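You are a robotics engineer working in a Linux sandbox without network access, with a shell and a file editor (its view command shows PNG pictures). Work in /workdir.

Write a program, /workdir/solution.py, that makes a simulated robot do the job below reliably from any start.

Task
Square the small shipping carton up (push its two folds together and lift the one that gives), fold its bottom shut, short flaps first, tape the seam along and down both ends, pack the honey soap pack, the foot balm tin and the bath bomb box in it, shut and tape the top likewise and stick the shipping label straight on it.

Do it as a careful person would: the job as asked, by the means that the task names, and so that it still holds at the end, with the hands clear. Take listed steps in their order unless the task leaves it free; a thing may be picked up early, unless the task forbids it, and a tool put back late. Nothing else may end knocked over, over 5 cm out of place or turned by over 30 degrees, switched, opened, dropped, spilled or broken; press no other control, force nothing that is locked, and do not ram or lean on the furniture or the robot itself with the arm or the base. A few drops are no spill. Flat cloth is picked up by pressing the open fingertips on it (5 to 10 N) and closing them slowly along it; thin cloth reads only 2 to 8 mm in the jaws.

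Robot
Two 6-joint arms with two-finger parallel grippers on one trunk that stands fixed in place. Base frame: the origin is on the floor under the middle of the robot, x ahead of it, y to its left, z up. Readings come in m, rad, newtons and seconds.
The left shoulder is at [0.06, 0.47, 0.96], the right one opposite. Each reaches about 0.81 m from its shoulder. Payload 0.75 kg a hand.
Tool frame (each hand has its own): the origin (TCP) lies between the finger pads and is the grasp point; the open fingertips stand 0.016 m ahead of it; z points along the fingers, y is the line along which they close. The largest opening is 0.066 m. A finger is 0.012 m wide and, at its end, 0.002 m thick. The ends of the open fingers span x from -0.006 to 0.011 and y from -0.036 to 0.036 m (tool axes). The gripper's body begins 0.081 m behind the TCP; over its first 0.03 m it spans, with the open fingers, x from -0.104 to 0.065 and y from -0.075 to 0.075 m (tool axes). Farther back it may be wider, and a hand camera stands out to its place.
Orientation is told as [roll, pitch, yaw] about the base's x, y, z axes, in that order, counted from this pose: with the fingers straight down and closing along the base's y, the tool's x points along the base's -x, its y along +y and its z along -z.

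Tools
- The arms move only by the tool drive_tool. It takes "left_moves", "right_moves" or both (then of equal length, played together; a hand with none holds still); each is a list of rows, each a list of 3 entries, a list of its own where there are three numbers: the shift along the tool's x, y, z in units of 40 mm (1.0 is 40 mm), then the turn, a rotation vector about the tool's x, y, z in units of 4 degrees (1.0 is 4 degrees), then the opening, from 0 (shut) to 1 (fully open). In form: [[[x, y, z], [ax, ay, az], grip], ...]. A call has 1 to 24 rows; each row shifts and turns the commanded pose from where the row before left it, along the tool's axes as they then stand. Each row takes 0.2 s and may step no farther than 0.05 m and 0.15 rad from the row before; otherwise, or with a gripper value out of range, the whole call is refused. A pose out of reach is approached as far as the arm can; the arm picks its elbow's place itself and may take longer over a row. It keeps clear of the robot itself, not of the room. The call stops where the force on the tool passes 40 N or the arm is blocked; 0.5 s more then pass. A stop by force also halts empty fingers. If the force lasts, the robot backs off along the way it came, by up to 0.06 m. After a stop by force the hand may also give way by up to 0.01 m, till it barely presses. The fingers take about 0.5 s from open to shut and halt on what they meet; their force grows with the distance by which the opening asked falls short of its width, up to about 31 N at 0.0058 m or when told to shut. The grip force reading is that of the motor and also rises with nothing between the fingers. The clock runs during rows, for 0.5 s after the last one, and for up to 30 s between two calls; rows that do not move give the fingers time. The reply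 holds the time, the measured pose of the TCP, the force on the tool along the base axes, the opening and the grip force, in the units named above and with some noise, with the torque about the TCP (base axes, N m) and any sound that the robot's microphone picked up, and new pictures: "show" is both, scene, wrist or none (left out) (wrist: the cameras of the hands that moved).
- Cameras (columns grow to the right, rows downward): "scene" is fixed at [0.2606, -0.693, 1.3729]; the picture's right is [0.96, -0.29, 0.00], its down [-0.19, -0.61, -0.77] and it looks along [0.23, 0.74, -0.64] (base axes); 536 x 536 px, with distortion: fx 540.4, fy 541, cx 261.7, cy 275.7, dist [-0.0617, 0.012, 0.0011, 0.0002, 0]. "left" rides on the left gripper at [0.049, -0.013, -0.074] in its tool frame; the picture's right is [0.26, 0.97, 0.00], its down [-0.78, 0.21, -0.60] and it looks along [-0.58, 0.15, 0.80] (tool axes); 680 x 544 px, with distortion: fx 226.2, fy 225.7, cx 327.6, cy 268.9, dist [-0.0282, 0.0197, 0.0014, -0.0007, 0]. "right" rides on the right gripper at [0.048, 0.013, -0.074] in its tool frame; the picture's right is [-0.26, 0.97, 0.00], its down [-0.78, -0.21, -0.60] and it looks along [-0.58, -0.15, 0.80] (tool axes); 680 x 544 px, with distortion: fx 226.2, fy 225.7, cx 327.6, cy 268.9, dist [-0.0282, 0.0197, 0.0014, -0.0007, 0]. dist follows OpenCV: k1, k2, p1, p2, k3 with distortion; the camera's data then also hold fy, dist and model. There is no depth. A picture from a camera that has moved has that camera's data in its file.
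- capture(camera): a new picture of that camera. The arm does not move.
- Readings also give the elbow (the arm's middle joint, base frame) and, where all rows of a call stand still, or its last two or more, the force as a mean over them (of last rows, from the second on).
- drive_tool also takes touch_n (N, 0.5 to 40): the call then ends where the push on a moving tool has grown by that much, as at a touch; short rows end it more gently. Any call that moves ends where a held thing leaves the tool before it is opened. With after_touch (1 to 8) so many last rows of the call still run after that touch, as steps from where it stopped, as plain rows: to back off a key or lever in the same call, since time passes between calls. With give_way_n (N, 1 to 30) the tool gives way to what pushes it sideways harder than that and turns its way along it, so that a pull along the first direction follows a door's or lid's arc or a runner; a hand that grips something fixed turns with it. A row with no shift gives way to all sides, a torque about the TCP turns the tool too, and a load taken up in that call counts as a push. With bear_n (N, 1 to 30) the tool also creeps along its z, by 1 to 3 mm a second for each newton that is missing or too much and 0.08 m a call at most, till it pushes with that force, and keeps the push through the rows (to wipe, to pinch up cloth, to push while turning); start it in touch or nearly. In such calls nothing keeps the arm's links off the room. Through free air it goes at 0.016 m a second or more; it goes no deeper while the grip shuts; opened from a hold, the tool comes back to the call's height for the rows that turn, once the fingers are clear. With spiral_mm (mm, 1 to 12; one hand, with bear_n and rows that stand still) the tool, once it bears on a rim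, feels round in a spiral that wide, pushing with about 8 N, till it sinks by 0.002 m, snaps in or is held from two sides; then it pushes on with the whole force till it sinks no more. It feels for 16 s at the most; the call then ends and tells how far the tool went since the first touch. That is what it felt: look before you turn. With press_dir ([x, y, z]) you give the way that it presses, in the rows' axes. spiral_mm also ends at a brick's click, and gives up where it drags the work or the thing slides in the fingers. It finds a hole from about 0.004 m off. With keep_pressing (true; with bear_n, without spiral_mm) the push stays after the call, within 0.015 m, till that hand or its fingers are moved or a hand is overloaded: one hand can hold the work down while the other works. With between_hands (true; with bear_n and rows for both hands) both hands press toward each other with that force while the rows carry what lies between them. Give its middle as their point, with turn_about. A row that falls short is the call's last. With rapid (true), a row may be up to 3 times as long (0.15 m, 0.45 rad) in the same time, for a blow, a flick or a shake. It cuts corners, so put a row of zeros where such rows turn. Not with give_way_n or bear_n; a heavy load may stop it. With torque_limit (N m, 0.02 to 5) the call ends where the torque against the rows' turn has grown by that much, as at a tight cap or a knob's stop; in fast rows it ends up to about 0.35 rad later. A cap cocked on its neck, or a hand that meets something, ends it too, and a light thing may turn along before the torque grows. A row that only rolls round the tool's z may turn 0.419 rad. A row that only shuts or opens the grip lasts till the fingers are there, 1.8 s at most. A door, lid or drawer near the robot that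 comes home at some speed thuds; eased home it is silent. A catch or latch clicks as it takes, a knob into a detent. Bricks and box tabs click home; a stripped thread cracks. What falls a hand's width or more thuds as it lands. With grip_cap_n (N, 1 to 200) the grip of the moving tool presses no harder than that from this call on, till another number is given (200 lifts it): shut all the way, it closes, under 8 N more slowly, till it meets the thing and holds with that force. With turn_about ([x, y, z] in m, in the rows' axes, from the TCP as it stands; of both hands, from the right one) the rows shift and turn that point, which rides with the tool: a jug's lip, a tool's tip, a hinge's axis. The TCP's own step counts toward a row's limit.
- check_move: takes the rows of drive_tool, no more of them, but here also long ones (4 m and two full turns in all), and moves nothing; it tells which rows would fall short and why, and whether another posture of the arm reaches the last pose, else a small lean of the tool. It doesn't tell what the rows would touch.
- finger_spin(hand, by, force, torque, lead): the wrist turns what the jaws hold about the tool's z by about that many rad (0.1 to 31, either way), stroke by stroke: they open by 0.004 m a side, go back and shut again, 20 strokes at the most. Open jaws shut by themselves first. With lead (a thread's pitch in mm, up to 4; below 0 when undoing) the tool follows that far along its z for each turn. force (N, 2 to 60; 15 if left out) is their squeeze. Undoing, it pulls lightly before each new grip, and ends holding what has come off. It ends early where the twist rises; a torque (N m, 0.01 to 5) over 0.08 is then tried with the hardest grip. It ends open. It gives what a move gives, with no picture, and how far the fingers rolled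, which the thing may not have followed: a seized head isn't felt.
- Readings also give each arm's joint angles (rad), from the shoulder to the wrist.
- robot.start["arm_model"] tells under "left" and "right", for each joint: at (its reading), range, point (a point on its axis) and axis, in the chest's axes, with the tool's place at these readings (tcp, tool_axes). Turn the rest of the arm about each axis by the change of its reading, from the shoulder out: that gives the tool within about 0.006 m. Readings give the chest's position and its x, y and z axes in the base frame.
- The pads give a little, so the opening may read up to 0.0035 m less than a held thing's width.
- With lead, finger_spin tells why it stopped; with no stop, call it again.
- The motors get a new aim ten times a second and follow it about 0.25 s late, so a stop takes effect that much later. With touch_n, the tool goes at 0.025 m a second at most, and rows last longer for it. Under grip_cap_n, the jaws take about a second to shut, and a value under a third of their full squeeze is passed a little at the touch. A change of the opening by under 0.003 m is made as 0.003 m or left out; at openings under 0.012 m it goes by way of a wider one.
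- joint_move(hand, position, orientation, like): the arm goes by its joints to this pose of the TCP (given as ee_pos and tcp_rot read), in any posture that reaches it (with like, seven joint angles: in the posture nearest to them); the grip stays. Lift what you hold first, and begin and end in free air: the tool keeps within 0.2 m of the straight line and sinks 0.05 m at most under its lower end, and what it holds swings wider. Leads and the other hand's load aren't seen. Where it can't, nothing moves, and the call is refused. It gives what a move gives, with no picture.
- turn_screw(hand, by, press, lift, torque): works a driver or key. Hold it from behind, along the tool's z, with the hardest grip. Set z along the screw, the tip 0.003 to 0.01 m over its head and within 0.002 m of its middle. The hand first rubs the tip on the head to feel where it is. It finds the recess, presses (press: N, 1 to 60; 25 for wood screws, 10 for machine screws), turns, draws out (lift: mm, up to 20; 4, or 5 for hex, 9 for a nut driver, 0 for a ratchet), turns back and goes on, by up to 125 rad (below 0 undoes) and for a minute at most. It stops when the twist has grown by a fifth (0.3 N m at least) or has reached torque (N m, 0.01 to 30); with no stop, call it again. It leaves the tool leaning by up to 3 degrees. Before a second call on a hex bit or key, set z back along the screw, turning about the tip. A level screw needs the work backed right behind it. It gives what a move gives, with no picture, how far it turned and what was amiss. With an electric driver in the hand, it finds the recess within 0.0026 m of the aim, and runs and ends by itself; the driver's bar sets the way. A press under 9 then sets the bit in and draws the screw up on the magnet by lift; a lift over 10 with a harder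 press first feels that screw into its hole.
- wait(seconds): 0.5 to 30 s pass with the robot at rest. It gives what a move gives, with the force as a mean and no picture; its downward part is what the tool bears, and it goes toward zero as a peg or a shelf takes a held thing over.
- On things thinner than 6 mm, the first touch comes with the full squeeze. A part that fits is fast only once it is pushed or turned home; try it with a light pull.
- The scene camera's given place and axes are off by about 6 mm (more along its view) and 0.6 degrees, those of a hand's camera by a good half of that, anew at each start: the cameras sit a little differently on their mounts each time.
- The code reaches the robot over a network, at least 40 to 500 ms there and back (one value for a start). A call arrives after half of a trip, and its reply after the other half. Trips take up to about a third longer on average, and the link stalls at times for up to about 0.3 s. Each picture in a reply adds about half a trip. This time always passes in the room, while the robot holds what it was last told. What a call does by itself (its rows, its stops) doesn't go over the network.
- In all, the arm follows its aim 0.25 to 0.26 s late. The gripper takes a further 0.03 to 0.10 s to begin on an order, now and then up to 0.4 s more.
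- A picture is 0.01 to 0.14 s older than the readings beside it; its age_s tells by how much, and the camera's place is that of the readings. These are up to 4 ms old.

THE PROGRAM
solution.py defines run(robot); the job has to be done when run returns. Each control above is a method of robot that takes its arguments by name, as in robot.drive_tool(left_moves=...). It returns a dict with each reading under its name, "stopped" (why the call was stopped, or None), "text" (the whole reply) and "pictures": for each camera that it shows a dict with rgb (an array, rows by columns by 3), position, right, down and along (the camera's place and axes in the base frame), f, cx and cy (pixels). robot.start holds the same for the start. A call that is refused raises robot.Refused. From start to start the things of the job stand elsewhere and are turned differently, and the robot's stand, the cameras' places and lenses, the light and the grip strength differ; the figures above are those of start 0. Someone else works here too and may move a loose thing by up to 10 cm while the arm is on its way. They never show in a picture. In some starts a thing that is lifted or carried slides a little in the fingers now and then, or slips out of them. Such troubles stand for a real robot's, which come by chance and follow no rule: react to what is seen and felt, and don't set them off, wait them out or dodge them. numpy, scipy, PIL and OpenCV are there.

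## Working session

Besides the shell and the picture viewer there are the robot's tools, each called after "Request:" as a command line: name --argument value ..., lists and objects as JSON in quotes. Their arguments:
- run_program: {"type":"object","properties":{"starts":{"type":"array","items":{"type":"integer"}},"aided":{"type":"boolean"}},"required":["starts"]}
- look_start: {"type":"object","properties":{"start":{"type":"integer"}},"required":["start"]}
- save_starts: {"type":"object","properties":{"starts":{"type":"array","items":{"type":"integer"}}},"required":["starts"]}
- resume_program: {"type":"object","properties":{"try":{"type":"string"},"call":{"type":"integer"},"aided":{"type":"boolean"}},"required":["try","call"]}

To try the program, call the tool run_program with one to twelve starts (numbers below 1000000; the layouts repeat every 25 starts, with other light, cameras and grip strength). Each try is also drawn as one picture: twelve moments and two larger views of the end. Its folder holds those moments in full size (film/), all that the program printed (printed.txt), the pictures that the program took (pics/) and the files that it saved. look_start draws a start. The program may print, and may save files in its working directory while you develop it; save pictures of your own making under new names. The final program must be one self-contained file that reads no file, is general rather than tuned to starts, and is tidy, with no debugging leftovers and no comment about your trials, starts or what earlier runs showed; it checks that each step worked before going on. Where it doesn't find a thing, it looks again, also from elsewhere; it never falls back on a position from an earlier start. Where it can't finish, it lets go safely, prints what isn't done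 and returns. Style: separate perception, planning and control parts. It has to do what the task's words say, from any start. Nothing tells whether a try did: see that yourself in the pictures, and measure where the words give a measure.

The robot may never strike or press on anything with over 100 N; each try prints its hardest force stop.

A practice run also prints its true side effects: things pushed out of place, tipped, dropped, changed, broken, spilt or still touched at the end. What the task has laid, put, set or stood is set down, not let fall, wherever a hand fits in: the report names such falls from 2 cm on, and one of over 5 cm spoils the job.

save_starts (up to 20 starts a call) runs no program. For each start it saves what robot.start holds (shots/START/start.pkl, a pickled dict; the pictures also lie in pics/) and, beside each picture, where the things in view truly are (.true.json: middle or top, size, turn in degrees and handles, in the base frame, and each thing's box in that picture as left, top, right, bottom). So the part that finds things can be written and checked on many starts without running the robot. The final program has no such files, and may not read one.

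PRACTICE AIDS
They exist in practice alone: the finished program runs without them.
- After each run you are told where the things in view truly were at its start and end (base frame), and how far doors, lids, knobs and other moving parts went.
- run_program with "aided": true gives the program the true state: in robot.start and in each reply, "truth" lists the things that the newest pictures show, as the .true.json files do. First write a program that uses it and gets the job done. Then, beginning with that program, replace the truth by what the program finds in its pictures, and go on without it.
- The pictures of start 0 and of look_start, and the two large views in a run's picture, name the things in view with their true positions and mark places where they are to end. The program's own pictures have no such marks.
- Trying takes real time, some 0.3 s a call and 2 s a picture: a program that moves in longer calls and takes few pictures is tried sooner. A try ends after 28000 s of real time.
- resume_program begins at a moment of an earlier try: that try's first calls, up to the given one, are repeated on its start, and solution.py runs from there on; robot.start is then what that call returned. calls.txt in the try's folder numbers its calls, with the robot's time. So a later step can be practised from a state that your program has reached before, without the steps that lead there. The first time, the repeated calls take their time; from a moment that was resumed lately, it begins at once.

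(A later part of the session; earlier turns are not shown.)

```bash
cd /workdir && cat src/g_job.py
```

```text
from f_work import *

# ======================================================================
# The job, step by step
# ======================================================================

SQUARE = 68
ATTEMPTS = 3
RIPS_ON_AN_END = 2
LYING_AZIMUTHS = (-110, -100, -90, -80, -70, -60)
SEALING_AZIMUTHS = (-20, -28, -36, -44, -52)


class Job(Worker):
    """Each step starts from what is known of the things, so that it can be taken up again after a failure."""

    def __init__(self, robot):
        super().__init__(robot)
        self.gun_stroke = self.arrangement = None

    def square_up(self):
        for _ in range(5):
            if self.carton.flat:
                self.bring(lambda carton: self.plan.squaring(carton, self.folding_station), LYING_AZIMUTHS)
                self.open_out()
            elif self.carton.fold < SQUARE:
                self.bend()
            else:
                return
        raise Failed("the carton does not stay open")

    def open_out(self):
        """Push the two folds together, and lift the far one."""
        stroke = self.ready("carton", self.plan.opening)
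        self.follow(stroke, 1, step=0.01)
        found = self.control.press(left=-8 * Z, right=-8 * Z)
        way = [pose.but(found["right"]) for pose in stroke.way[2:]]
        self.control.follow(step=0.008, right=way, left=bracing(stop_pose(self.carton, 70).but(found["left"]), way))
        self.control.follow(left=stroke.partner.way[0], right=way[-1].but(0.04 * Z))
        self.find(self.carton.bent(0, 20), self.carton.bent(0, 40), self.carton)

    def bend(self):
        """Open the carton far beyond square, so that it springs back to square."""
        stroke = self.ready("carton", self.plan.bending)
        carton = self.carton
        half, square, beyond = bending_ways(carton)
        self.follow(stroke, 1, step=0.01)
        found = self.control.press(left=-8 * Z)["left"]
        stop, *leaving = (pose.but(found) for pose in stop_leaving_way(carton))
        first = stop_pose(carton, 70).but(found) if carton.fold < 45 else stop
        self.control.follow(step=0.01, right=half[2:], left=bracing(first, half[2:]))
        self.control.follow(step=0.01, angle=0.15, right=square, left=bracing(stop, square))
        found = self.control.press(0.008, right=beyond[0].push - square[-1].push)["right"]
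        self.control.follow(left=leaving)
        self.control.follow(step=0.008, right=[pose.but(found) for pose in beyond])
        slid = carton.at(carton.p - 0.025 * carton.R[:, 0])
        self.find(slid.bent(0, 90), carton.bent(0, 65), carton.bent(0, 40), carton)

    def stand_up(self):
        """Stand the squared carton on its top flaps."""
        def standing_up(carton):
            return self.plan.standing_up(carton, self.folding_station)

        for _ in range(3):
            if self.carton.R[2, 2] > 0.9:
                return
            if standing_up(self.carton).room <= 0:
                self.bring(lambda carton: iter([standing_up(carton)]), LYING_AZIMUTHS)
            stroke = self.ready("carton", standing_up)
            self.lug(stroke)
            self.find(stroke.places[-1], self.carton)
        raise Failed("the carton does not stand")

    def fold_short_flaps(self):
        for _ in range(6):
            sides = [side for side in (NEAR, FAR) if self.carton.flap(side) < LEVEL]
            if not sides:
                return
            self.bring(self.plan.short_flaps, FOLDING_AZIMUTHS)
            if len(sides) == 2 and abs(self.carton.fold - 90) > 3:
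                stroke = self.ready("carton", self.plan.truing)
                self.lug(stroke)
                self.find(stroke.places[-1].bent(0, 90))
            else:
                self.hook(sides[0])
        raise Failed("the short flaps do not stay down")

    def crease(self, hand, way, braced=True):
        """Push a flap over; the other hand holds against it."""
        brace = {OTHER[hand]: bracing(self.arm[OTHER[hand]].pose, way)} if braced else {}
        self.control.steer(unit((way[3].tip - way[0].tip) * (1, 1, 0)), **{hand: way}, **brace)
        self.control.follow(step=0.008, **{one: poses[-1] for one, poses in {hand: way, **brace}.items()})

    def hook(self, side):
        stroke = self.ready("carton", lambda carton: self.plan.short_flap(carton, side))
        hand, brace = stroke.hand, stroke.partner
        self.pinch(brace)
        grip = self.arm[brace.hand].pose
        self.crease(hand, stroke.way[1:])
        self.control.wait(4)
        back = [pose.but(push=(0, 0, 0)) for pose in stroke.way[-2::-1]]
        self.control.follow(**{hand: back, brace.hand: bracing(grip, back)})
        self.control.grip(**{brace.hand: PINCH_OPENING})
        self.control.follow(**{brace.hand: brace.way[0]})
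        carton = self.find(self.carton.folded(side, 90), self.carton)
        self.note(carton.folded(side, short_flap_angle(carton, side, self.views)))

    def fold_long_flaps(self):
        for _ in range(3):
            if self.carton.shut:
                return
            self.bring(self.plan.sealing, SEALING_AZIMUTHS)
            second = self.ready("carton", self.plan.long_flaps)
            first, pinch = second.partner, second.partner.partner
            if pinch:
                self.pinch(pinch)
            self.crease(first.hand, first.way[1:], braced=pinch is not None)
            self.control.press(0.006, **{first.hand: -8 * Z})
            if pinch:
                self.control.grip(left=PINCH_OPENING)
                self.control.follow(left=pinch.way[0])
            self.busy.add(first.hand)
            self.begin(second)
            self.crease(second.hand, second.way[1:])
            self.control.press(0.006, **{second.hand: -6 * Z})
            self.control.wait(4)
            self.busy.clear()
            self.control.follow(step=0.01, **{one.hand: one.way[-1].back(0.08).but(push=(0, 0, 0)) for one in (first, second)})
            self.find(*(self.carton.folded(sides, 50) for sides in ([RIGHT, LEFT], RIGHT, LEFT)), self.carton)
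        raise Failed("the long flaps do not stay down")

    def fetch_gun(self):
        self.gun_stroke = self.ready(GUN.name, self.plan.fetching)
        arm, (_, grip, low, high) = self.arm["right"], self.gun_stroke.way
        self.control.follow(step=0.01, right=grip)
        self.control.grip(right=0.0)
        self.check_grip("right", GUN_HANDLE)
        self.held["right"], arm.load = gun_in_hand(), GUN_HALF_LIFTED
        self.control.follow(step=0.01, right=low.but(width=0.0))
        arm.load = GUN_LIFTED
        self.control.follow(step=0.012, right=high.but(width=0.0))
        self.check_grip("right", GUN_HANDLE)

    def return_gun(self):
        arm, (above, grip, _, _) = self.arm["right"], self.gun_stroke.way
        self.travel("right", self.gun_stroke.postures[-1])
        self.control.settle("right")
        self.control.follow(right=grip.but(0.13 * Z, 0.0))
        arm.load = GUN_HALF_LIFTED
        self.control.follow(step=0.008, right=grip.but(0.004 * Z, 0.0))
        arm.load = None
        self.let_go("right", 0.05)
        self.control.follow(right=above.but(0.04 * Z, 0.05))

    def sight_gun(self):
        """Bring the gun upright to the carton's far end, and see how it hangs in the hand."""
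        for _ in range(3):
            gun = self.held["right"]
            stroke = self.plan.taping(self.carton.folded(range(4), 90), gun)
            self.make_way(stroke)
            self.begin(stroke)
            self.busy, hand = {"right"}, self.arm["right"].now
            self.held["right"] = gun_in_view(gun, hand, self.watch(gun.carried(ORIGIN, hand).p + 0.04 * Z))
            if np.linalg.norm(self.held["right"].p - gun.p) < 0.02:
                return
        raise Failed("the tape gun does not stay put in the hand")

    def set_roller(self, leg):
        """Bring the roller onto the card for a leg of the taping stroke; the way over which it is to roll."""
        coming, rolling = tape_ways(self.carton, self.held["right"])[leg]
        self.control.follow(step=0.012, right=coming)
        self.control.press(0.035, right=rolling[0].push)
        way = unit(rolling[0].push)
        found = way * ((self.arm["right"].pose.p - rolling[0].p) @ way)
        gun = self.held["right"]
        self.held["right"] = gun.at(gun.p - found @ rolling[0].R)
        return [pose.but(found) for pose in rolling]

    def roll_end(self, leg):
        """Roll the tape onto an end wall; until it has been heard to unwind far enough, go over it again and harder."""
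        before = self.control.rips
        way = self.set_roller(leg)
        for harder, poses in ((1.0, way), (1.3, way[::-1] + way)):
            self.control.follow(step=0.005, right=[pose.but(push=harder * pose.push) for pose in poses])
            if self.control.rips - before >= RIPS_ON_AN_END:
                return

    def tape(self):
        """Hold the long flaps shut, and roll the tape up the far end, along the seam and down the near end."""
        self.bring(self.plan.sealing, SEALING_AZIMUTHS)
        self.fetch_gun()
        self.sight_gun()
        hold = self.ready("carton", self.plan.hold)
        self.follow(hold, slice(1, None), step=0.006)
        self.control.press(0.008, left=-16 * Z)
        self.busy = set(HANDS)
        carton = self.find(self.carton.folded(range(4), 90))
        self.roll_end(0)
        top = self.set_roller(1)
        self.control.follow(step=0.007, right=top[:2])
        self.busy = {"right"}
        self.control.follow(left=hold.way[0])
        steady = self.plan.steady(carton, self.plan.taping(carton, self.held["right"]))
        self.begin(steady)
        self.follow(steady, slice(1, None), step=0.01)
        self.control.press(0.008, left=-12 * Z)
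        for pose in top[2:]:
            self.control.follow(step=0.007, right=pose)
        self.roll_end(2)
        self.control.follow(step=0.012, right=tape_ways(carton, self.held["right"])[3][0])
        self.control.follow(left=steady.way[1::-1])
        self.busy.clear()
        self.return_gun()
        if untaped(self.find(carton), self.views) > 0.35:
            self.find(carton, carton.folded([RIGHT, LEFT], 53))
            raise Failed("the tape does not lie on the seam")

    def turn_over(self):
        self.bring(lambda carton: iter([self.plan.turning(carton)]), (-65, -50, -35, -20))
        stroke = self.ready("carton", self.plan.turning)
        self.clamp(stroke)
        self.find(stroke.places[-1].upended(), self.carton)

    def splay(self):
        """Bend the long flaps outward, to make room for the hand."""
        def splaying(carton):
            yield self.plan.splaying(carton)

        for _ in range(3):
            if max(self.carton.flap([RIGHT, LEFT])) < -25:
                return
            self.bring(splaying, (-60, -45, -30, -15, 0))
            self.lug(self.ready("carton", self.plan.splaying))
            self.find(self.carton.folded([RIGHT, LEFT], SPLAYED), self.carton)
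        raise Failed("the long flaps do not stay open")

    def pack(self):
        self.splay()
        self.arrangement = self.arrangement or self.plan.arrangement(self.packing_station)
        for name in (name for name in GOODS_NAMES if name in self.world.things):
            def planning(good):
                return self.plan.packing_in(good, self.carton, self.arrangement)

            def packing(carton):
                yield Stroke(self.plan.arranging(carton, self.arrangement))
                yield self.plan.packing_in(self.world.things[name], carton, self.arrangement)

            if planning(self.world.things[name]).room <= 0 and not self.parked(self.world.things[name]):
                self.park(name)
            self.bring(packing, PACKING_AZIMUTHS, self.packing_station)
            self.move_good(name, planning)
            self.world.things.pop(name)
            self.find(self.carton)

    def label(self):
        self.bring(self.plan.labelling, (-45, -30, -15, 0))
        peel = self.ready(LABEL.name, lambda label: self.plan.peeling(label, self.carton))
        self.control.follow(step=0.008, left=peel.way[1:3])
        self.control.grip(left=0.0)
        self.control.follow(step=0.006, left=[pose.but(width=0.0) for pose in peel.way[3:]])
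        self.held["left"] = label_in_hand(peel.way[2])
        lay = self.plan.laying(self.carton)
        self.begin(lay)
        self.control.follow(step=0.005, left=lay.way[1:-3])
        self.busy.add("left")
        self.dab(self.plan.dabbing(self.carton, DABS[:1], lay), stay=True)
        self.let_go("left", lay.way[-3].width)
        self.control.follow(step=0.005, left=lay.way[-3:])
        self.busy.clear()
        self.control.follow(right=self.arm["right"].pose.but(0.03 * Z, push=(0, 0, 0)))
        self.rest("left")
        self.dab(self.plan.dabbing(self.carton, DABS))
        self.find(label_place(self.carton))

    def dab(self, stroke, stay=False):
        self.begin(stroke)
        for above, spot in zip(stroke.way[1::3], stroke.way[2::3]):
            self.control.follow(step=0.01, right=[above, spot])
            self.control.press(0.008, right=-8 * Z)
            if not stay:
                self.control.follow(right=above)

    def free_hands(self):
        """Let go of the work, back off from it, and put the gun back."""
        self.busy.clear()
        for hand, arm in self.arm.items():
            if hand not in self.held or self.held[hand].name != GUN.name:
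                self.let_go(hand, max(arm.pose.width, min(arm.width + 0.02, OPEN)))
            with contextlib.suppress(Failed):
                self.control.follow(**{hand: arm.now.back(0.03).but(0.03 * Z, arm.pose.width)})
        if "right" in self.held:
            self.return_gun()

    def recover(self):
        self.free_hands()
        if self.plan:
            self.find(self.carton)

    def withdraw(self):
        self.free_hands()
        self.rest(*HANDS)

    def steps(self):
        closing = [("fold the short flaps", self.fold_short_flaps), ("fold the long flaps", self.fold_long_flaps),
                   ("tape the seam", self.tape)]
        return ([("find the things", self.survey), ("make room", self.clear_table),
                 ("square the carton up", self.square_up), ("stand it up", self.stand_up)]
                + [(words + " of the bottom", step) for words, step in closing]
                + [("turn the carton over", self.turn_over), ("pack the goods", self.pack)]
                + [(words + " of the top", step) for words, step in closing]
                + [("stick the label on", self.label), ("take the hands away", lambda: self.rest(*HANDS))])

    def attempt(self, words, step):
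        """Whether a step comes off, if need be after getting free of a failure."""
        for attempt in range(ATTEMPTS):
            try:
                if attempt:
                    self.recover()
                step()
                return True
            except Failed as failure:
                print(f"Trouble in the step '{words}': {failure}")
        return False


def run(robot):
    job = Job(robot)
    steps = job.steps()
    for done, (words, step) in enumerate(steps):
        if not job.attempt(words, step):
            job.attempt("let go", job.withdraw)
            print("Not done: " + "; ".join(words for words, _ in steps[done:]))
            return
    print("The carton is packed, taped and labelled.")
```

```bash
cd /workdir && cat src/f_work.py src/e_ctl.py
```

```text
from e_ctl import *

# ======================================================================
# Seeing, planning and moving together: the means that all steps share
# ======================================================================

UNSEEN = np.array([box((172, 1000), (-1000, 1000), (700, 850)), box((600, 1000), (-800, 300), (700, 1020))])
CAMERAS = ("scene",) + HANDS
FOLDING_AZIMUTHS = (-25, -35, -45, -55, -65, -75, -85)
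PACKING_AZIMUTHS = (-15, -30, -45, -60, -75, -90)


class Worker:
    """Keeps track of the things, of what the hands hold (in tool axes) and of which hands must not be moved."""

    def __init__(self, robot):
        self.control, self.world, self.plan = Control(robot), World(), None
        self.arm = self.control.arm
        self.held, self.busy, self.unparked = {}, set(), set(GOODS_NAMES)
        self.folding_station = self.packing_station = self.views = None

    @property
    def carton(self):
        return self.world.carton

    def note(self, thing):
        self.world.things[thing.name] = thing
        return thing

    def arm_space(self, hand):
        """The blocks of an arm and of what it holds."""
        load = self.held[hand].carried(ORIGIN, self.arm[hand].now).bulk() if hand in self.held else NOTHING
        return np.concatenate([self.arm[hand].blocks(), load])

    def on_table(self, but=None):
        away = {but, LABEL.name} | {thing.name for thing in self.held.values()}
        return np.concatenate([thing.bulk() for name, thing in self.world.things.items() if name not in away])

    def travel(self, hand, q):
        """Swing an arm through free air to a posture; the other arm gives way if it is idle."""
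        arm, other = self.arm[hand], OTHER[hand]
        held = self.held[hand].bulk() if hand in self.held else NOTHING
        if other not in self.busy and clearance(sweep(arm.linkage, q, q, OPEN, held), self.arm_space(other)) < 0.015:
            self.rest(other)
        room = [UNSEEN, TRUNK[:1]] if self.plan is None else [TABLE_TOP, self.plan.fixed, self.on_table()]
        for posture in route(arm.linkage, arm.aim, q, arm.pose.width, np.concatenate(room + [self.arm_space(other)]), held):
            self.control.swing(hand, posture)

    def rest(self, *hands):
        for hand in hands:
            if np.abs(self.arm[hand].aim - REST).max() > 0.01:
                self.travel(hand, REST)

    def look(self, *cameras):
        self.control.wait(0.5)
        arms = np.concatenate([arm.blocks() for arm in self.arm.values()])
        return [self.world.view(arms, camera, *self.control.picture(camera)) for camera in cameras]

    def looks_around(self, hands):
        """Views from one survey posture after another."""
        for q in SURVEY:
            for hand in hands:
                self.travel(hand, q)
                yield from self.look(hand)
                self.rest(hand) if self.plan else None

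    def survey(self):
        """Look at the table from many sides, to correct the arms and cameras and to find everything."""
        self.rest(*HANDS)
        views = self.look(*CAMERAS)
        for hand in HANDS:
            views += self.looks_around([hand])
            self.rest(hand)
        missing = self.world.survey(views)
        if missing:
            raise Failed("not found: " + ", ".join(missing))
        self.plan = Planner(self.world)
        for hand in HANDS:
            self.arm[hand].calibrate(self.plan.linkage[hand])
        self.choose_stations()

    def choose_stations(self):
        """Where the carton is to stand for its short flaps and for packing, once the goods are out of the way."""
        cleared = copy.copy(self.world)
        cleared.things = {name: thing for name, thing in self.world.things.items() if name not in GOODS_NAMES}
        plan, tube = Planner(cleared), Carton().bent(0, 90).standing(np.array([0.39, -0.02]), -50)
        self.folding_station = plan.station(tube, plan.short_flaps, FOLDING_AZIMUTHS)[0]
        open_box = self.folding_station.folded(range(4), 90).upended().folded([RIGHT, LEFT], SPLAYED)
        self.packing_station = plan.station(open_box.placed(self.folding_station.middle, -50), plan.packing, PACKING_AZIMUTHS)[0]

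    def watch(self, point):
        """Views of a point from the scene camera and from both hands, the idle ones brought up to it."""
        for hand in HANDS:
            if hand not in self.busy and hand not in self.held:
                stroke = self.plan.watch(hand, point, np.concatenate([self.on_table(), self.arm_space(OTHER[hand])]))
                if stroke.room > 0:
                    self.begin(stroke, settle=False)
        return self.look(*CAMERAS)

    def find(self, *guesses):
        """A thing that is expected in one of these states, looked for from more and more places."""
        views = self.watch(self.note(guesses[0]).middle)
        more = self.looks_around([hand for hand in HANDS if hand not in self.busy and hand not in self.held])
        while (found := locate(guesses, views)) is None:
            added = list(itertools.islice(more, 2))
            if not added:
                raise Failed(f"the {guesses[0].name} is not to be found")
            views += added
        self.views = views
        return self.note(found)

    def begin(self, stroke, settle=True):
        """Bring the hands to where a stroke and its partner begin."""
        if stroke.partner is not None and stroke.partner.hand not in self.busy:
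            self.begin(stroke.partner)
            if stroke.partner.partner is not None:
                return
        hand, arm, start = stroke.hand, self.arm[stroke.hand], stroke.way[0]
        if np.abs(arm.aim - stroke.postures[0]).max() > 0.15 or not arm.known:
            self.travel(hand, stroke.postures[0])
        self.control.follow(**{hand: start.but(width=arm.pose.width if hand in self.held else None)})
        if settle:
            self.control.settle(hand)

    def make_way(self, stroke):
        """Get an idle arm out of the space that a stroke needs."""
        if stroke.room <= 0:
            raise Failed("the work is out of reach")
        self.rest(*(hand for hand in HANDS if hand not in stroke.hands | self.busy
                    and clearance(self.arm_space(hand), stroke.swept) < 0.025))

    def ready(self, name, planning):
        """Bring the hands to the start of a stroke on a thing, and correct the stroke by a look from there."""
        for _ in range(4):
            thing = self.world.things[name]
            stroke = planning(thing)
            self.make_way(stroke)
            self.begin(stroke)
            seen = confirm(thing, self.look(*CAMERAS))
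            if seen is None:
                self.find(thing)
            elif (stroke := planning(self.note(seen))).room > 0:
                self.begin(stroke)
                return stroke
        raise Failed(f"the {name} does not stay in reach")

    def follow(self, stroke, part, **options):
        """Take a hand along a part of its stroke, and its partner along the same part."""
        self.control.follow(**{one.hand: one.way[part] for one in (stroke, stroke.partner) if one}, **options)

    def take(self, name, planning):
        """Grip one of the goods and lift it; the stroke that goes on from there."""
        stroke = self.ready(name, planning)
        hand, (_, grip, lifted) = stroke.hand, stroke.way[:3]
        self.control.follow(step=0.01, **{hand: grip})
        self.control.grip(**{hand: 0.0})
        self.check_grip(hand, lifted.width - 0.004)
        self.held[hand] = stroke.places[0].carried(grip, ORIGIN)
        self.arm[hand].load = GOODS_WEIGHT, np.zeros(3)
        return stroke

    def check_grip(self, hand, width):
        if abs(self.arm[hand].width - width) > 0.007:
            raise Failed(f"the {hand} hand does not hold what it should")

    def let_go(self, hand, width):
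        self.control.grip(**{hand: width})
        self.held.pop(hand, None)
        self.arm[hand].load = None

    def move_good(self, name, planning):
        stroke = self.take(name, planning)
        hand, way = stroke.hand, stroke.way
        self.control.follow(**{hand: [pose.but(width=0.0) for pose in way[2:-2]]})
        self.check_grip(hand, way[-1].width - 0.004)
        self.control.settle(hand)
        self.control.follow(step=0.01, **{hand: way[-2].but(width=0.0)})
        self.let_go(hand, way[-1].width + 0.003)
        self.control.follow(**{hand: way[-1].but(width=way[-1].width + 0.003)})
        return self.note(stroke.places[-1])

    def parking(self, good):
        return self.plan.parking(good, self.packing_station, self.unparked)

    def parked(self, good):
        """Whether one of the goods lies beside the carton's stations, where it can be packed from."""
        station = self.packing_station
        return (good.p[1] > station.middle[1] + 0.18
                and self.plan.packing_in(good, station, self.plan.arrangement(station), self.unparked).room > ENOUGH / 2)

    def park(self, name):
        """Put one of the goods aside on the table."""
        for _ in range(3):
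            if self.parked(self.find(self.move_good(name, self.parking).resting())):
                return

    def clear_table(self):
        """Put the goods aside, the leftmost first, unless they lie as well where they are."""
        for good in sorted((thing for name, thing in self.world.things.items() if name in GOODS_NAMES), key=lambda one: -one.p[1]):
            stroke = self.parking(good)
            if stroke.room > 0 and not (self.parked(good) and np.linalg.norm(good.p[:2] - ASIDE) <
                                        np.linalg.norm(stroke.places[-1].p[:2] - ASIDE) + 0.04):
                self.park(good.name)
            self.unparked.discard(good.name)

    def pinch(self, *strokes):
        """Close the hands on the flaps that they stand over."""
        self.control.follow(step=0.01, **{stroke.hand: stroke.way[1] for stroke in strokes})
        self.control.grip(**{stroke.hand: 0.0 for stroke in strokes})

    def lug(self, stroke):
        """Move the carton, or its flaps, by one pinch or by two."""
        strokes = [one for one in (stroke, stroke.partner) if one]
        self.pinch(*strokes)
        self.control.follow(step=0.012, angle=0.06, hold=2,
                            **{one.hand: [pose.but(width=0.0) for pose in one.way[2:-1]] for one in strokes})
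        self.control.grip(**{one.hand: PINCH_OPENING for one in strokes})
        self.follow(stroke, -1)

    def drag(self, stroke):
        hand, way = stroke.hand, stroke.way
        self.control.follow(step=0.01, **{hand: way[1]})
        found = self.control.press(**{hand: -7 * Z})[hand]
        pull = 3 * (way[-2].p - way[1].p) / max(0.02, np.linalg.norm(way[-2].p - way[1].p))
        self.control.follow(step=0.01, **{hand: [pose.but(found, push=pull - 7 * Z) for pose in way[2:-1]]})
        self.control.follow(**{hand: self.arm[hand].now.but(0.05 * Z, 0.0)})

    def clamp(self, stroke):
        """Move the shut carton between the two hands."""
        self.follow(stroke, slice(1, 3), step=0.008, hold=2)
        self.follow(stroke, slice(3, -2), step=0.012, angle=0.07, hold=1)
        self.follow(stroke, slice(-2, None), step=0.01)

    def bring(self, work, azimuths, goal=None):
        """Move the carton until a piece of work can be done where it is, by way of a goal if one is given."""
        for attempt in range(9):
            room = self.plan.room_for(self.carton, work)
            arrived = goal is not None and apart(spot_of(self.carton), spot_of(goal)) < 0.012
            if room > (0.0 if arrived or attempt > 4 else ENOUGH):
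                return
            if goal is None or arrived:
                goal, most = self.plan.station(self.carton, work, azimuths)
                if most <= max(room + 0.002, 0.0):
                    break
            stroke = self.ready("carton", lambda carton: self.plan.moving(carton, carton.placed(goal.middle, goal.azimuth)))
            (self.drag if self.carton.flat else self.clamp if self.carton.shut else self.lug)(stroke)
            self.find(stroke.places[-1], self.carton)
        if self.plan.room_for(self.carton, work) <= 0:
            raise Failed("the carton cannot be brought into reach")
from d_plan import *

# ======================================================================
# Control: soft arms with friction, driven by compensated joint aims
# ======================================================================

STIFFNESS = np.array([80.0, 240.0, 250.0, 72.0, 180.0, 31.0])
FRICTION = np.array([0.22, 0.15, 0.3, 0.15, 0.1, 0.3]) * DEG
FRICTION_PER_LOAD = np.array([0.0, 0.075, 0.03, 0.0, 0.0, 0.0]) * DEG
SAG_PER_LOAD = np.array([0.0, 0.14, 0.16, 0.0, 0.0, 0.0]) * DEG
LINK_WEIGHTS = (9.8, 9.0, 4.9)
SETTLED = np.array([0.15, 0.15, 0.25, 0.4, 0.4, 0.6]) * DEG
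GIVE = 0.002
ROWS_PER_CALL = 24

# What a hand bears: the weight (N), and where it acts in tool axes.
GUN_HALF_LIFTED = 2.0, np.array([0.05, 0.0, 0.0])
GUN_LIFTED = 4.5, np.array([0.065, 0.0, 0.05])
GOODS_WEIGHT = 0.8


def joint_torques(points, lines, force, at):
    return (lines * np.cross(at - points, force)).sum(1)


class Arm:
    """One arm: where it is meant to be, and the command that keeps it there."""

    def __init__(self, hand, reading):
        self.hand = hand
        self.linkage = self.drawing = Linkage(hand)
        self.load = None
        self.read(reading)
        self.rest_here(OPEN)

    def read(self, reading):
        self.q = np.delete(reading[self.hand + "_joint angles"], 2)
        self.width = reading[self.hand + "_grip_width"]
        self.force = np.array(reading[self.hand + "_ft_force"])

    def rest_here(self, width):
        self.aim, self.pose = self.q.copy(), self.now.but(width=width)
        self.sense, self.trim = np.zeros(6), np.zeros(6)
        self.sent, self.known = self.drawing.forward(self.q), False

    def calibrate(self, linkage):
        self.linkage = linkage
        self.pose = linkage.forward(self.aim).but(width=self.pose.width)

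    @property
    def now(self):
        return self.linkage.forward(self.q).but(width=self.width)

    @property
    def lag(self):
        return self.pose.p - self.now.p

    def blocks(self):
        return arm_blocks(self.linkage, self.q, self.width)

    def give(self, way):
        """How far the hand yields along a direction to each newton."""
        points, lines, p, _ = self.linkage.chain(self.aim)
        return (joint_torques(points, lines, way, p) ** 2 / STIFFNESS).sum()

    def command(self):
        """The pose to command so that the arm comes to rest at its aim and pushes as asked, and its joint angles."""
        points, lines, p, R = self.linkage.chain(self.aim)
        masses = (points[2], points[3], p - 0.11 * R[:, 2])
        own = sum(joint_torques(points, lines, -w * Z, at) * (np.arange(6) < n)
                  for w, at, n in zip(LINK_WEIGHTS, masses, (2, 3, 6)))
        outer = joint_torques(points, lines, -self.pose.push, p)
        if self.load is not None:
            outer += joint_torques(points, lines, -self.load[0] * Z, p + R @ self.load[1])
        friction = FRICTION + FRICTION_PER_LOAD * np.abs(own + outer)
        q = self.aim - SAG_PER_LOAD * own - outer / STIFFNESS + self.sense * friction + self.trim
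        return self.drawing.forward(q), q

    def advance(self, pose, q):
        step = q - self.aim
        self.sense = np.clip(self.sense + step / (0.15 * DEG), -1, 1)
        self.trim = self.trim * np.exp(-np.abs(step[:3]).sum() / 0.5)
        self.aim, self.pose = q, pose

    def row(self, pose):
        """Advance the aim to a nearby pose; the drive_tool row that does so."""
        q = self.linkage.nearest(pose, self.aim)
        if q is None or np.abs(q - self.aim).max() > 1.2:
            raise Failed(f"the {self.hand} hand cannot reach {pose.p.round(3)}")
        self.advance(pose, q)
        wanted, sent = self.command()[0], self.sent
        shift, twist = (wanted.p - sent.p) @ sent.R, turn_vector(sent.R.T @ wanted.R)
        f = min(1.0, 0.049 / (np.linalg.norm(shift) + 1e-9), 0.148 / (np.linalg.norm(twist) + 1e-9))
        self.sent = Pose(sent.p + sent.R @ shift * f, sent.R @ turn(twist * f))
        return [(shift * f / 0.04).tolist(), (twist * f / DEG / 4).tolist(), float(np.clip(pose.width / OPEN, 0, 1))]

    def correct(self):
        """Shift the command by what the joints lack; whether any did."""
        lack = self.aim - self.q
        off = np.abs(lack) > SETTLED
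        self.trim = self.trim + lack * off * np.where(lack * self.sense < 0, 0.6, 1.0)
        self.sense = np.where(off, np.sign(lack), self.sense)
        return off.any()


class Control:
    """Moves the two hands through poses."""

    def __init__(self, robot):
        self.robot = robot
        self.arm = {hand: Arm(hand, robot.start) for hand in HANDS}
        self.rips = 0

    def take(self, reading, hands):
        for arm in self.arm.values():
            arm.read(reading)
        self.rips += str(reading.get("heard")).count("rip")
        if reading["stopped"]:
            for hand in hands:
                self.arm[hand].rest_here(self.arm[hand].pose.width)
            raise Failed("a move was stopped: " + reading["stopped"])

    def follow(self, step=0.02, angle=0.1, hold=0, **ways):
        """Take the hands through equally many poses in straight pieces, and stay for so many rows."""
        ways = {hand: way if isinstance(way, list) else [way] for hand, way in ways.items()}
        before = {hand: copy.copy(self.arm[hand]) for hand in ways}
        rows = {hand: [] for hand in ways}
        try:
            for poses in zip(*ways.values()):
                pieces = {hand: (self.arm[hand].pose, pose) for hand, pose in zip(ways, poses)}
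                count = max(1, *(int(np.ceil(size - 1e-6)) for a, b in pieces.values() for size in (
                    (np.linalg.norm(b.p - a.p) + GIVE * np.linalg.norm(b.push - a.push)) / step,
                    np.linalg.norm(turn_vector(a.R.T @ b.R)) / angle)))
                for hand, (a, b) in pieces.items():
                    rows[hand] += [self.arm[hand].row(a.toward(b, (i + 1) / count)) for i in range(count)]
        except Failed:
            for hand, arm in before.items():
                vars(self.arm[hand]).update(vars(arm))
            raise
        for hand in ways:
            rows[hand] += [self.arm[hand].row(self.arm[hand].pose) for _ in range(hold)]
        for first in range(0, len(rows[hand]), ROWS_PER_CALL):
            part = {hand + "_moves": moves[first:first + ROWS_PER_CALL] for hand, moves in rows.items()}
            self.take(self.robot.drive_tool(**part), ways)

    def steer(self, way, **ways):
        """Follow poses against a resistance along a direction, and push more or less so that the hands keep to them."""
        before = np.array([self.arm[hand].lag @ way for hand in ways])
        extra = np.zeros(len(ways))
        for poses in zip(*ways.values()):
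            for _ in range(2):
                self.follow(step=0.008, hold=1, **{hand: pose.but(push=pose.push + more * way)
                                                   for hand, pose, more in zip(ways, poses, extra)})
                late = [self.arm[hand].lag @ way for hand in ways] - before
                extra = np.clip(extra + 0.8 * late / [self.arm[hand].give(way) for hand in ways], -5, 5)
                if np.abs(late).max() < 0.004:
                    break
            if any(abs(self.arm[hand].lag[2]) > 0.018 for hand in ways):
                raise Failed("a hand has met something on its way")

    def grip(self, **widths):
        self.follow(hold=3, **{hand: self.arm[hand].pose.but(width=width) for hand, width in widths.items()})

    def settle(self, *hands):
        """In free air, work off what sag and friction have left."""
        for _ in range(2):
            late = {hand: self.arm[hand].pose for hand in hands if self.arm[hand].correct()}
            if late:
                self.follow(hold=1, **late)

    def press(self, way_on=0.015, **pushes):
        """Go on along each added push until the hand bears on something with it, by way_on at most; how far each went."""
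        starts = {hand: self.arm[hand].pose for hand in pushes}
        gone = dict.fromkeys(pushes, 0.0)
        for _ in range(5):
            self.follow(step=0.008, hold=1, **{hand: starts[hand].but(gone[hand] * unit(push), push=starts[hand].push + push)
                                               for hand, push in pushes.items()})
            wanted = {hand: min(gone[hand] - self.arm[hand].lag @ unit(push), way_on) for hand, push in pushes.items()}
            if all(abs(wanted[hand] - gone[hand]) < 0.001 for hand in pushes):
                break
            gone = wanted
        return {hand: self.arm[hand].pose.p - starts[hand].p for hand in pushes}

    def wait(self, seconds):
        self.take(self.robot.wait(seconds=seconds), ())

    def swing(self, hand, q):
        """Go by the joints, through free air; this also tells the robot's command afresh. If it refuses, go by rows."""
        arm = self.arm[hand]
        before = copy.copy(arm)
        arm.trim = np.zeros(6)
        arm.advance(arm.linkage.forward(q).but(width=arm.pose.width), q)
        arm.sent, command = arm.command()
        try:
            reading = self.robot.joint_move(
                hand=hand, position=arm.sent.p.tolist(), like=np.insert(command, 2, 0.0).tolist(),
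                orientation=Rotation.from_matrix(arm.sent.R @ FINGERS_DOWN).as_euler("xyz").tolist())
        except self.robot.Refused:
            vars(arm).update(vars(before))
            self.glide(hand, q)
        else:
            arm.known = True
            self.take(reading, [hand])

    def glide(self, hand, q):
        arm = self.arm[hand]
        postures = np.linspace(arm.aim, q, 2 + int(np.abs(q - arm.aim).max() / 0.07))[1:]
        self.follow(step=0.03, hold=2, **{hand: [arm.linkage.forward(one).but(width=arm.pose.width) for one in postures]})
        if np.abs(arm.q - q).max() > 0.3:
            arm.rest_here(arm.pose.width)
            raise Failed(f"the {hand} arm has taken another posture than planned")

    def picture(self, camera):
        """A new picture, and the joint readings of the arm that carries its camera."""
        picture = self.robot.capture(camera=camera)["pictures"][camera]
        return picture, self.arm[camera].q.copy() if camera in HANDS else None
```

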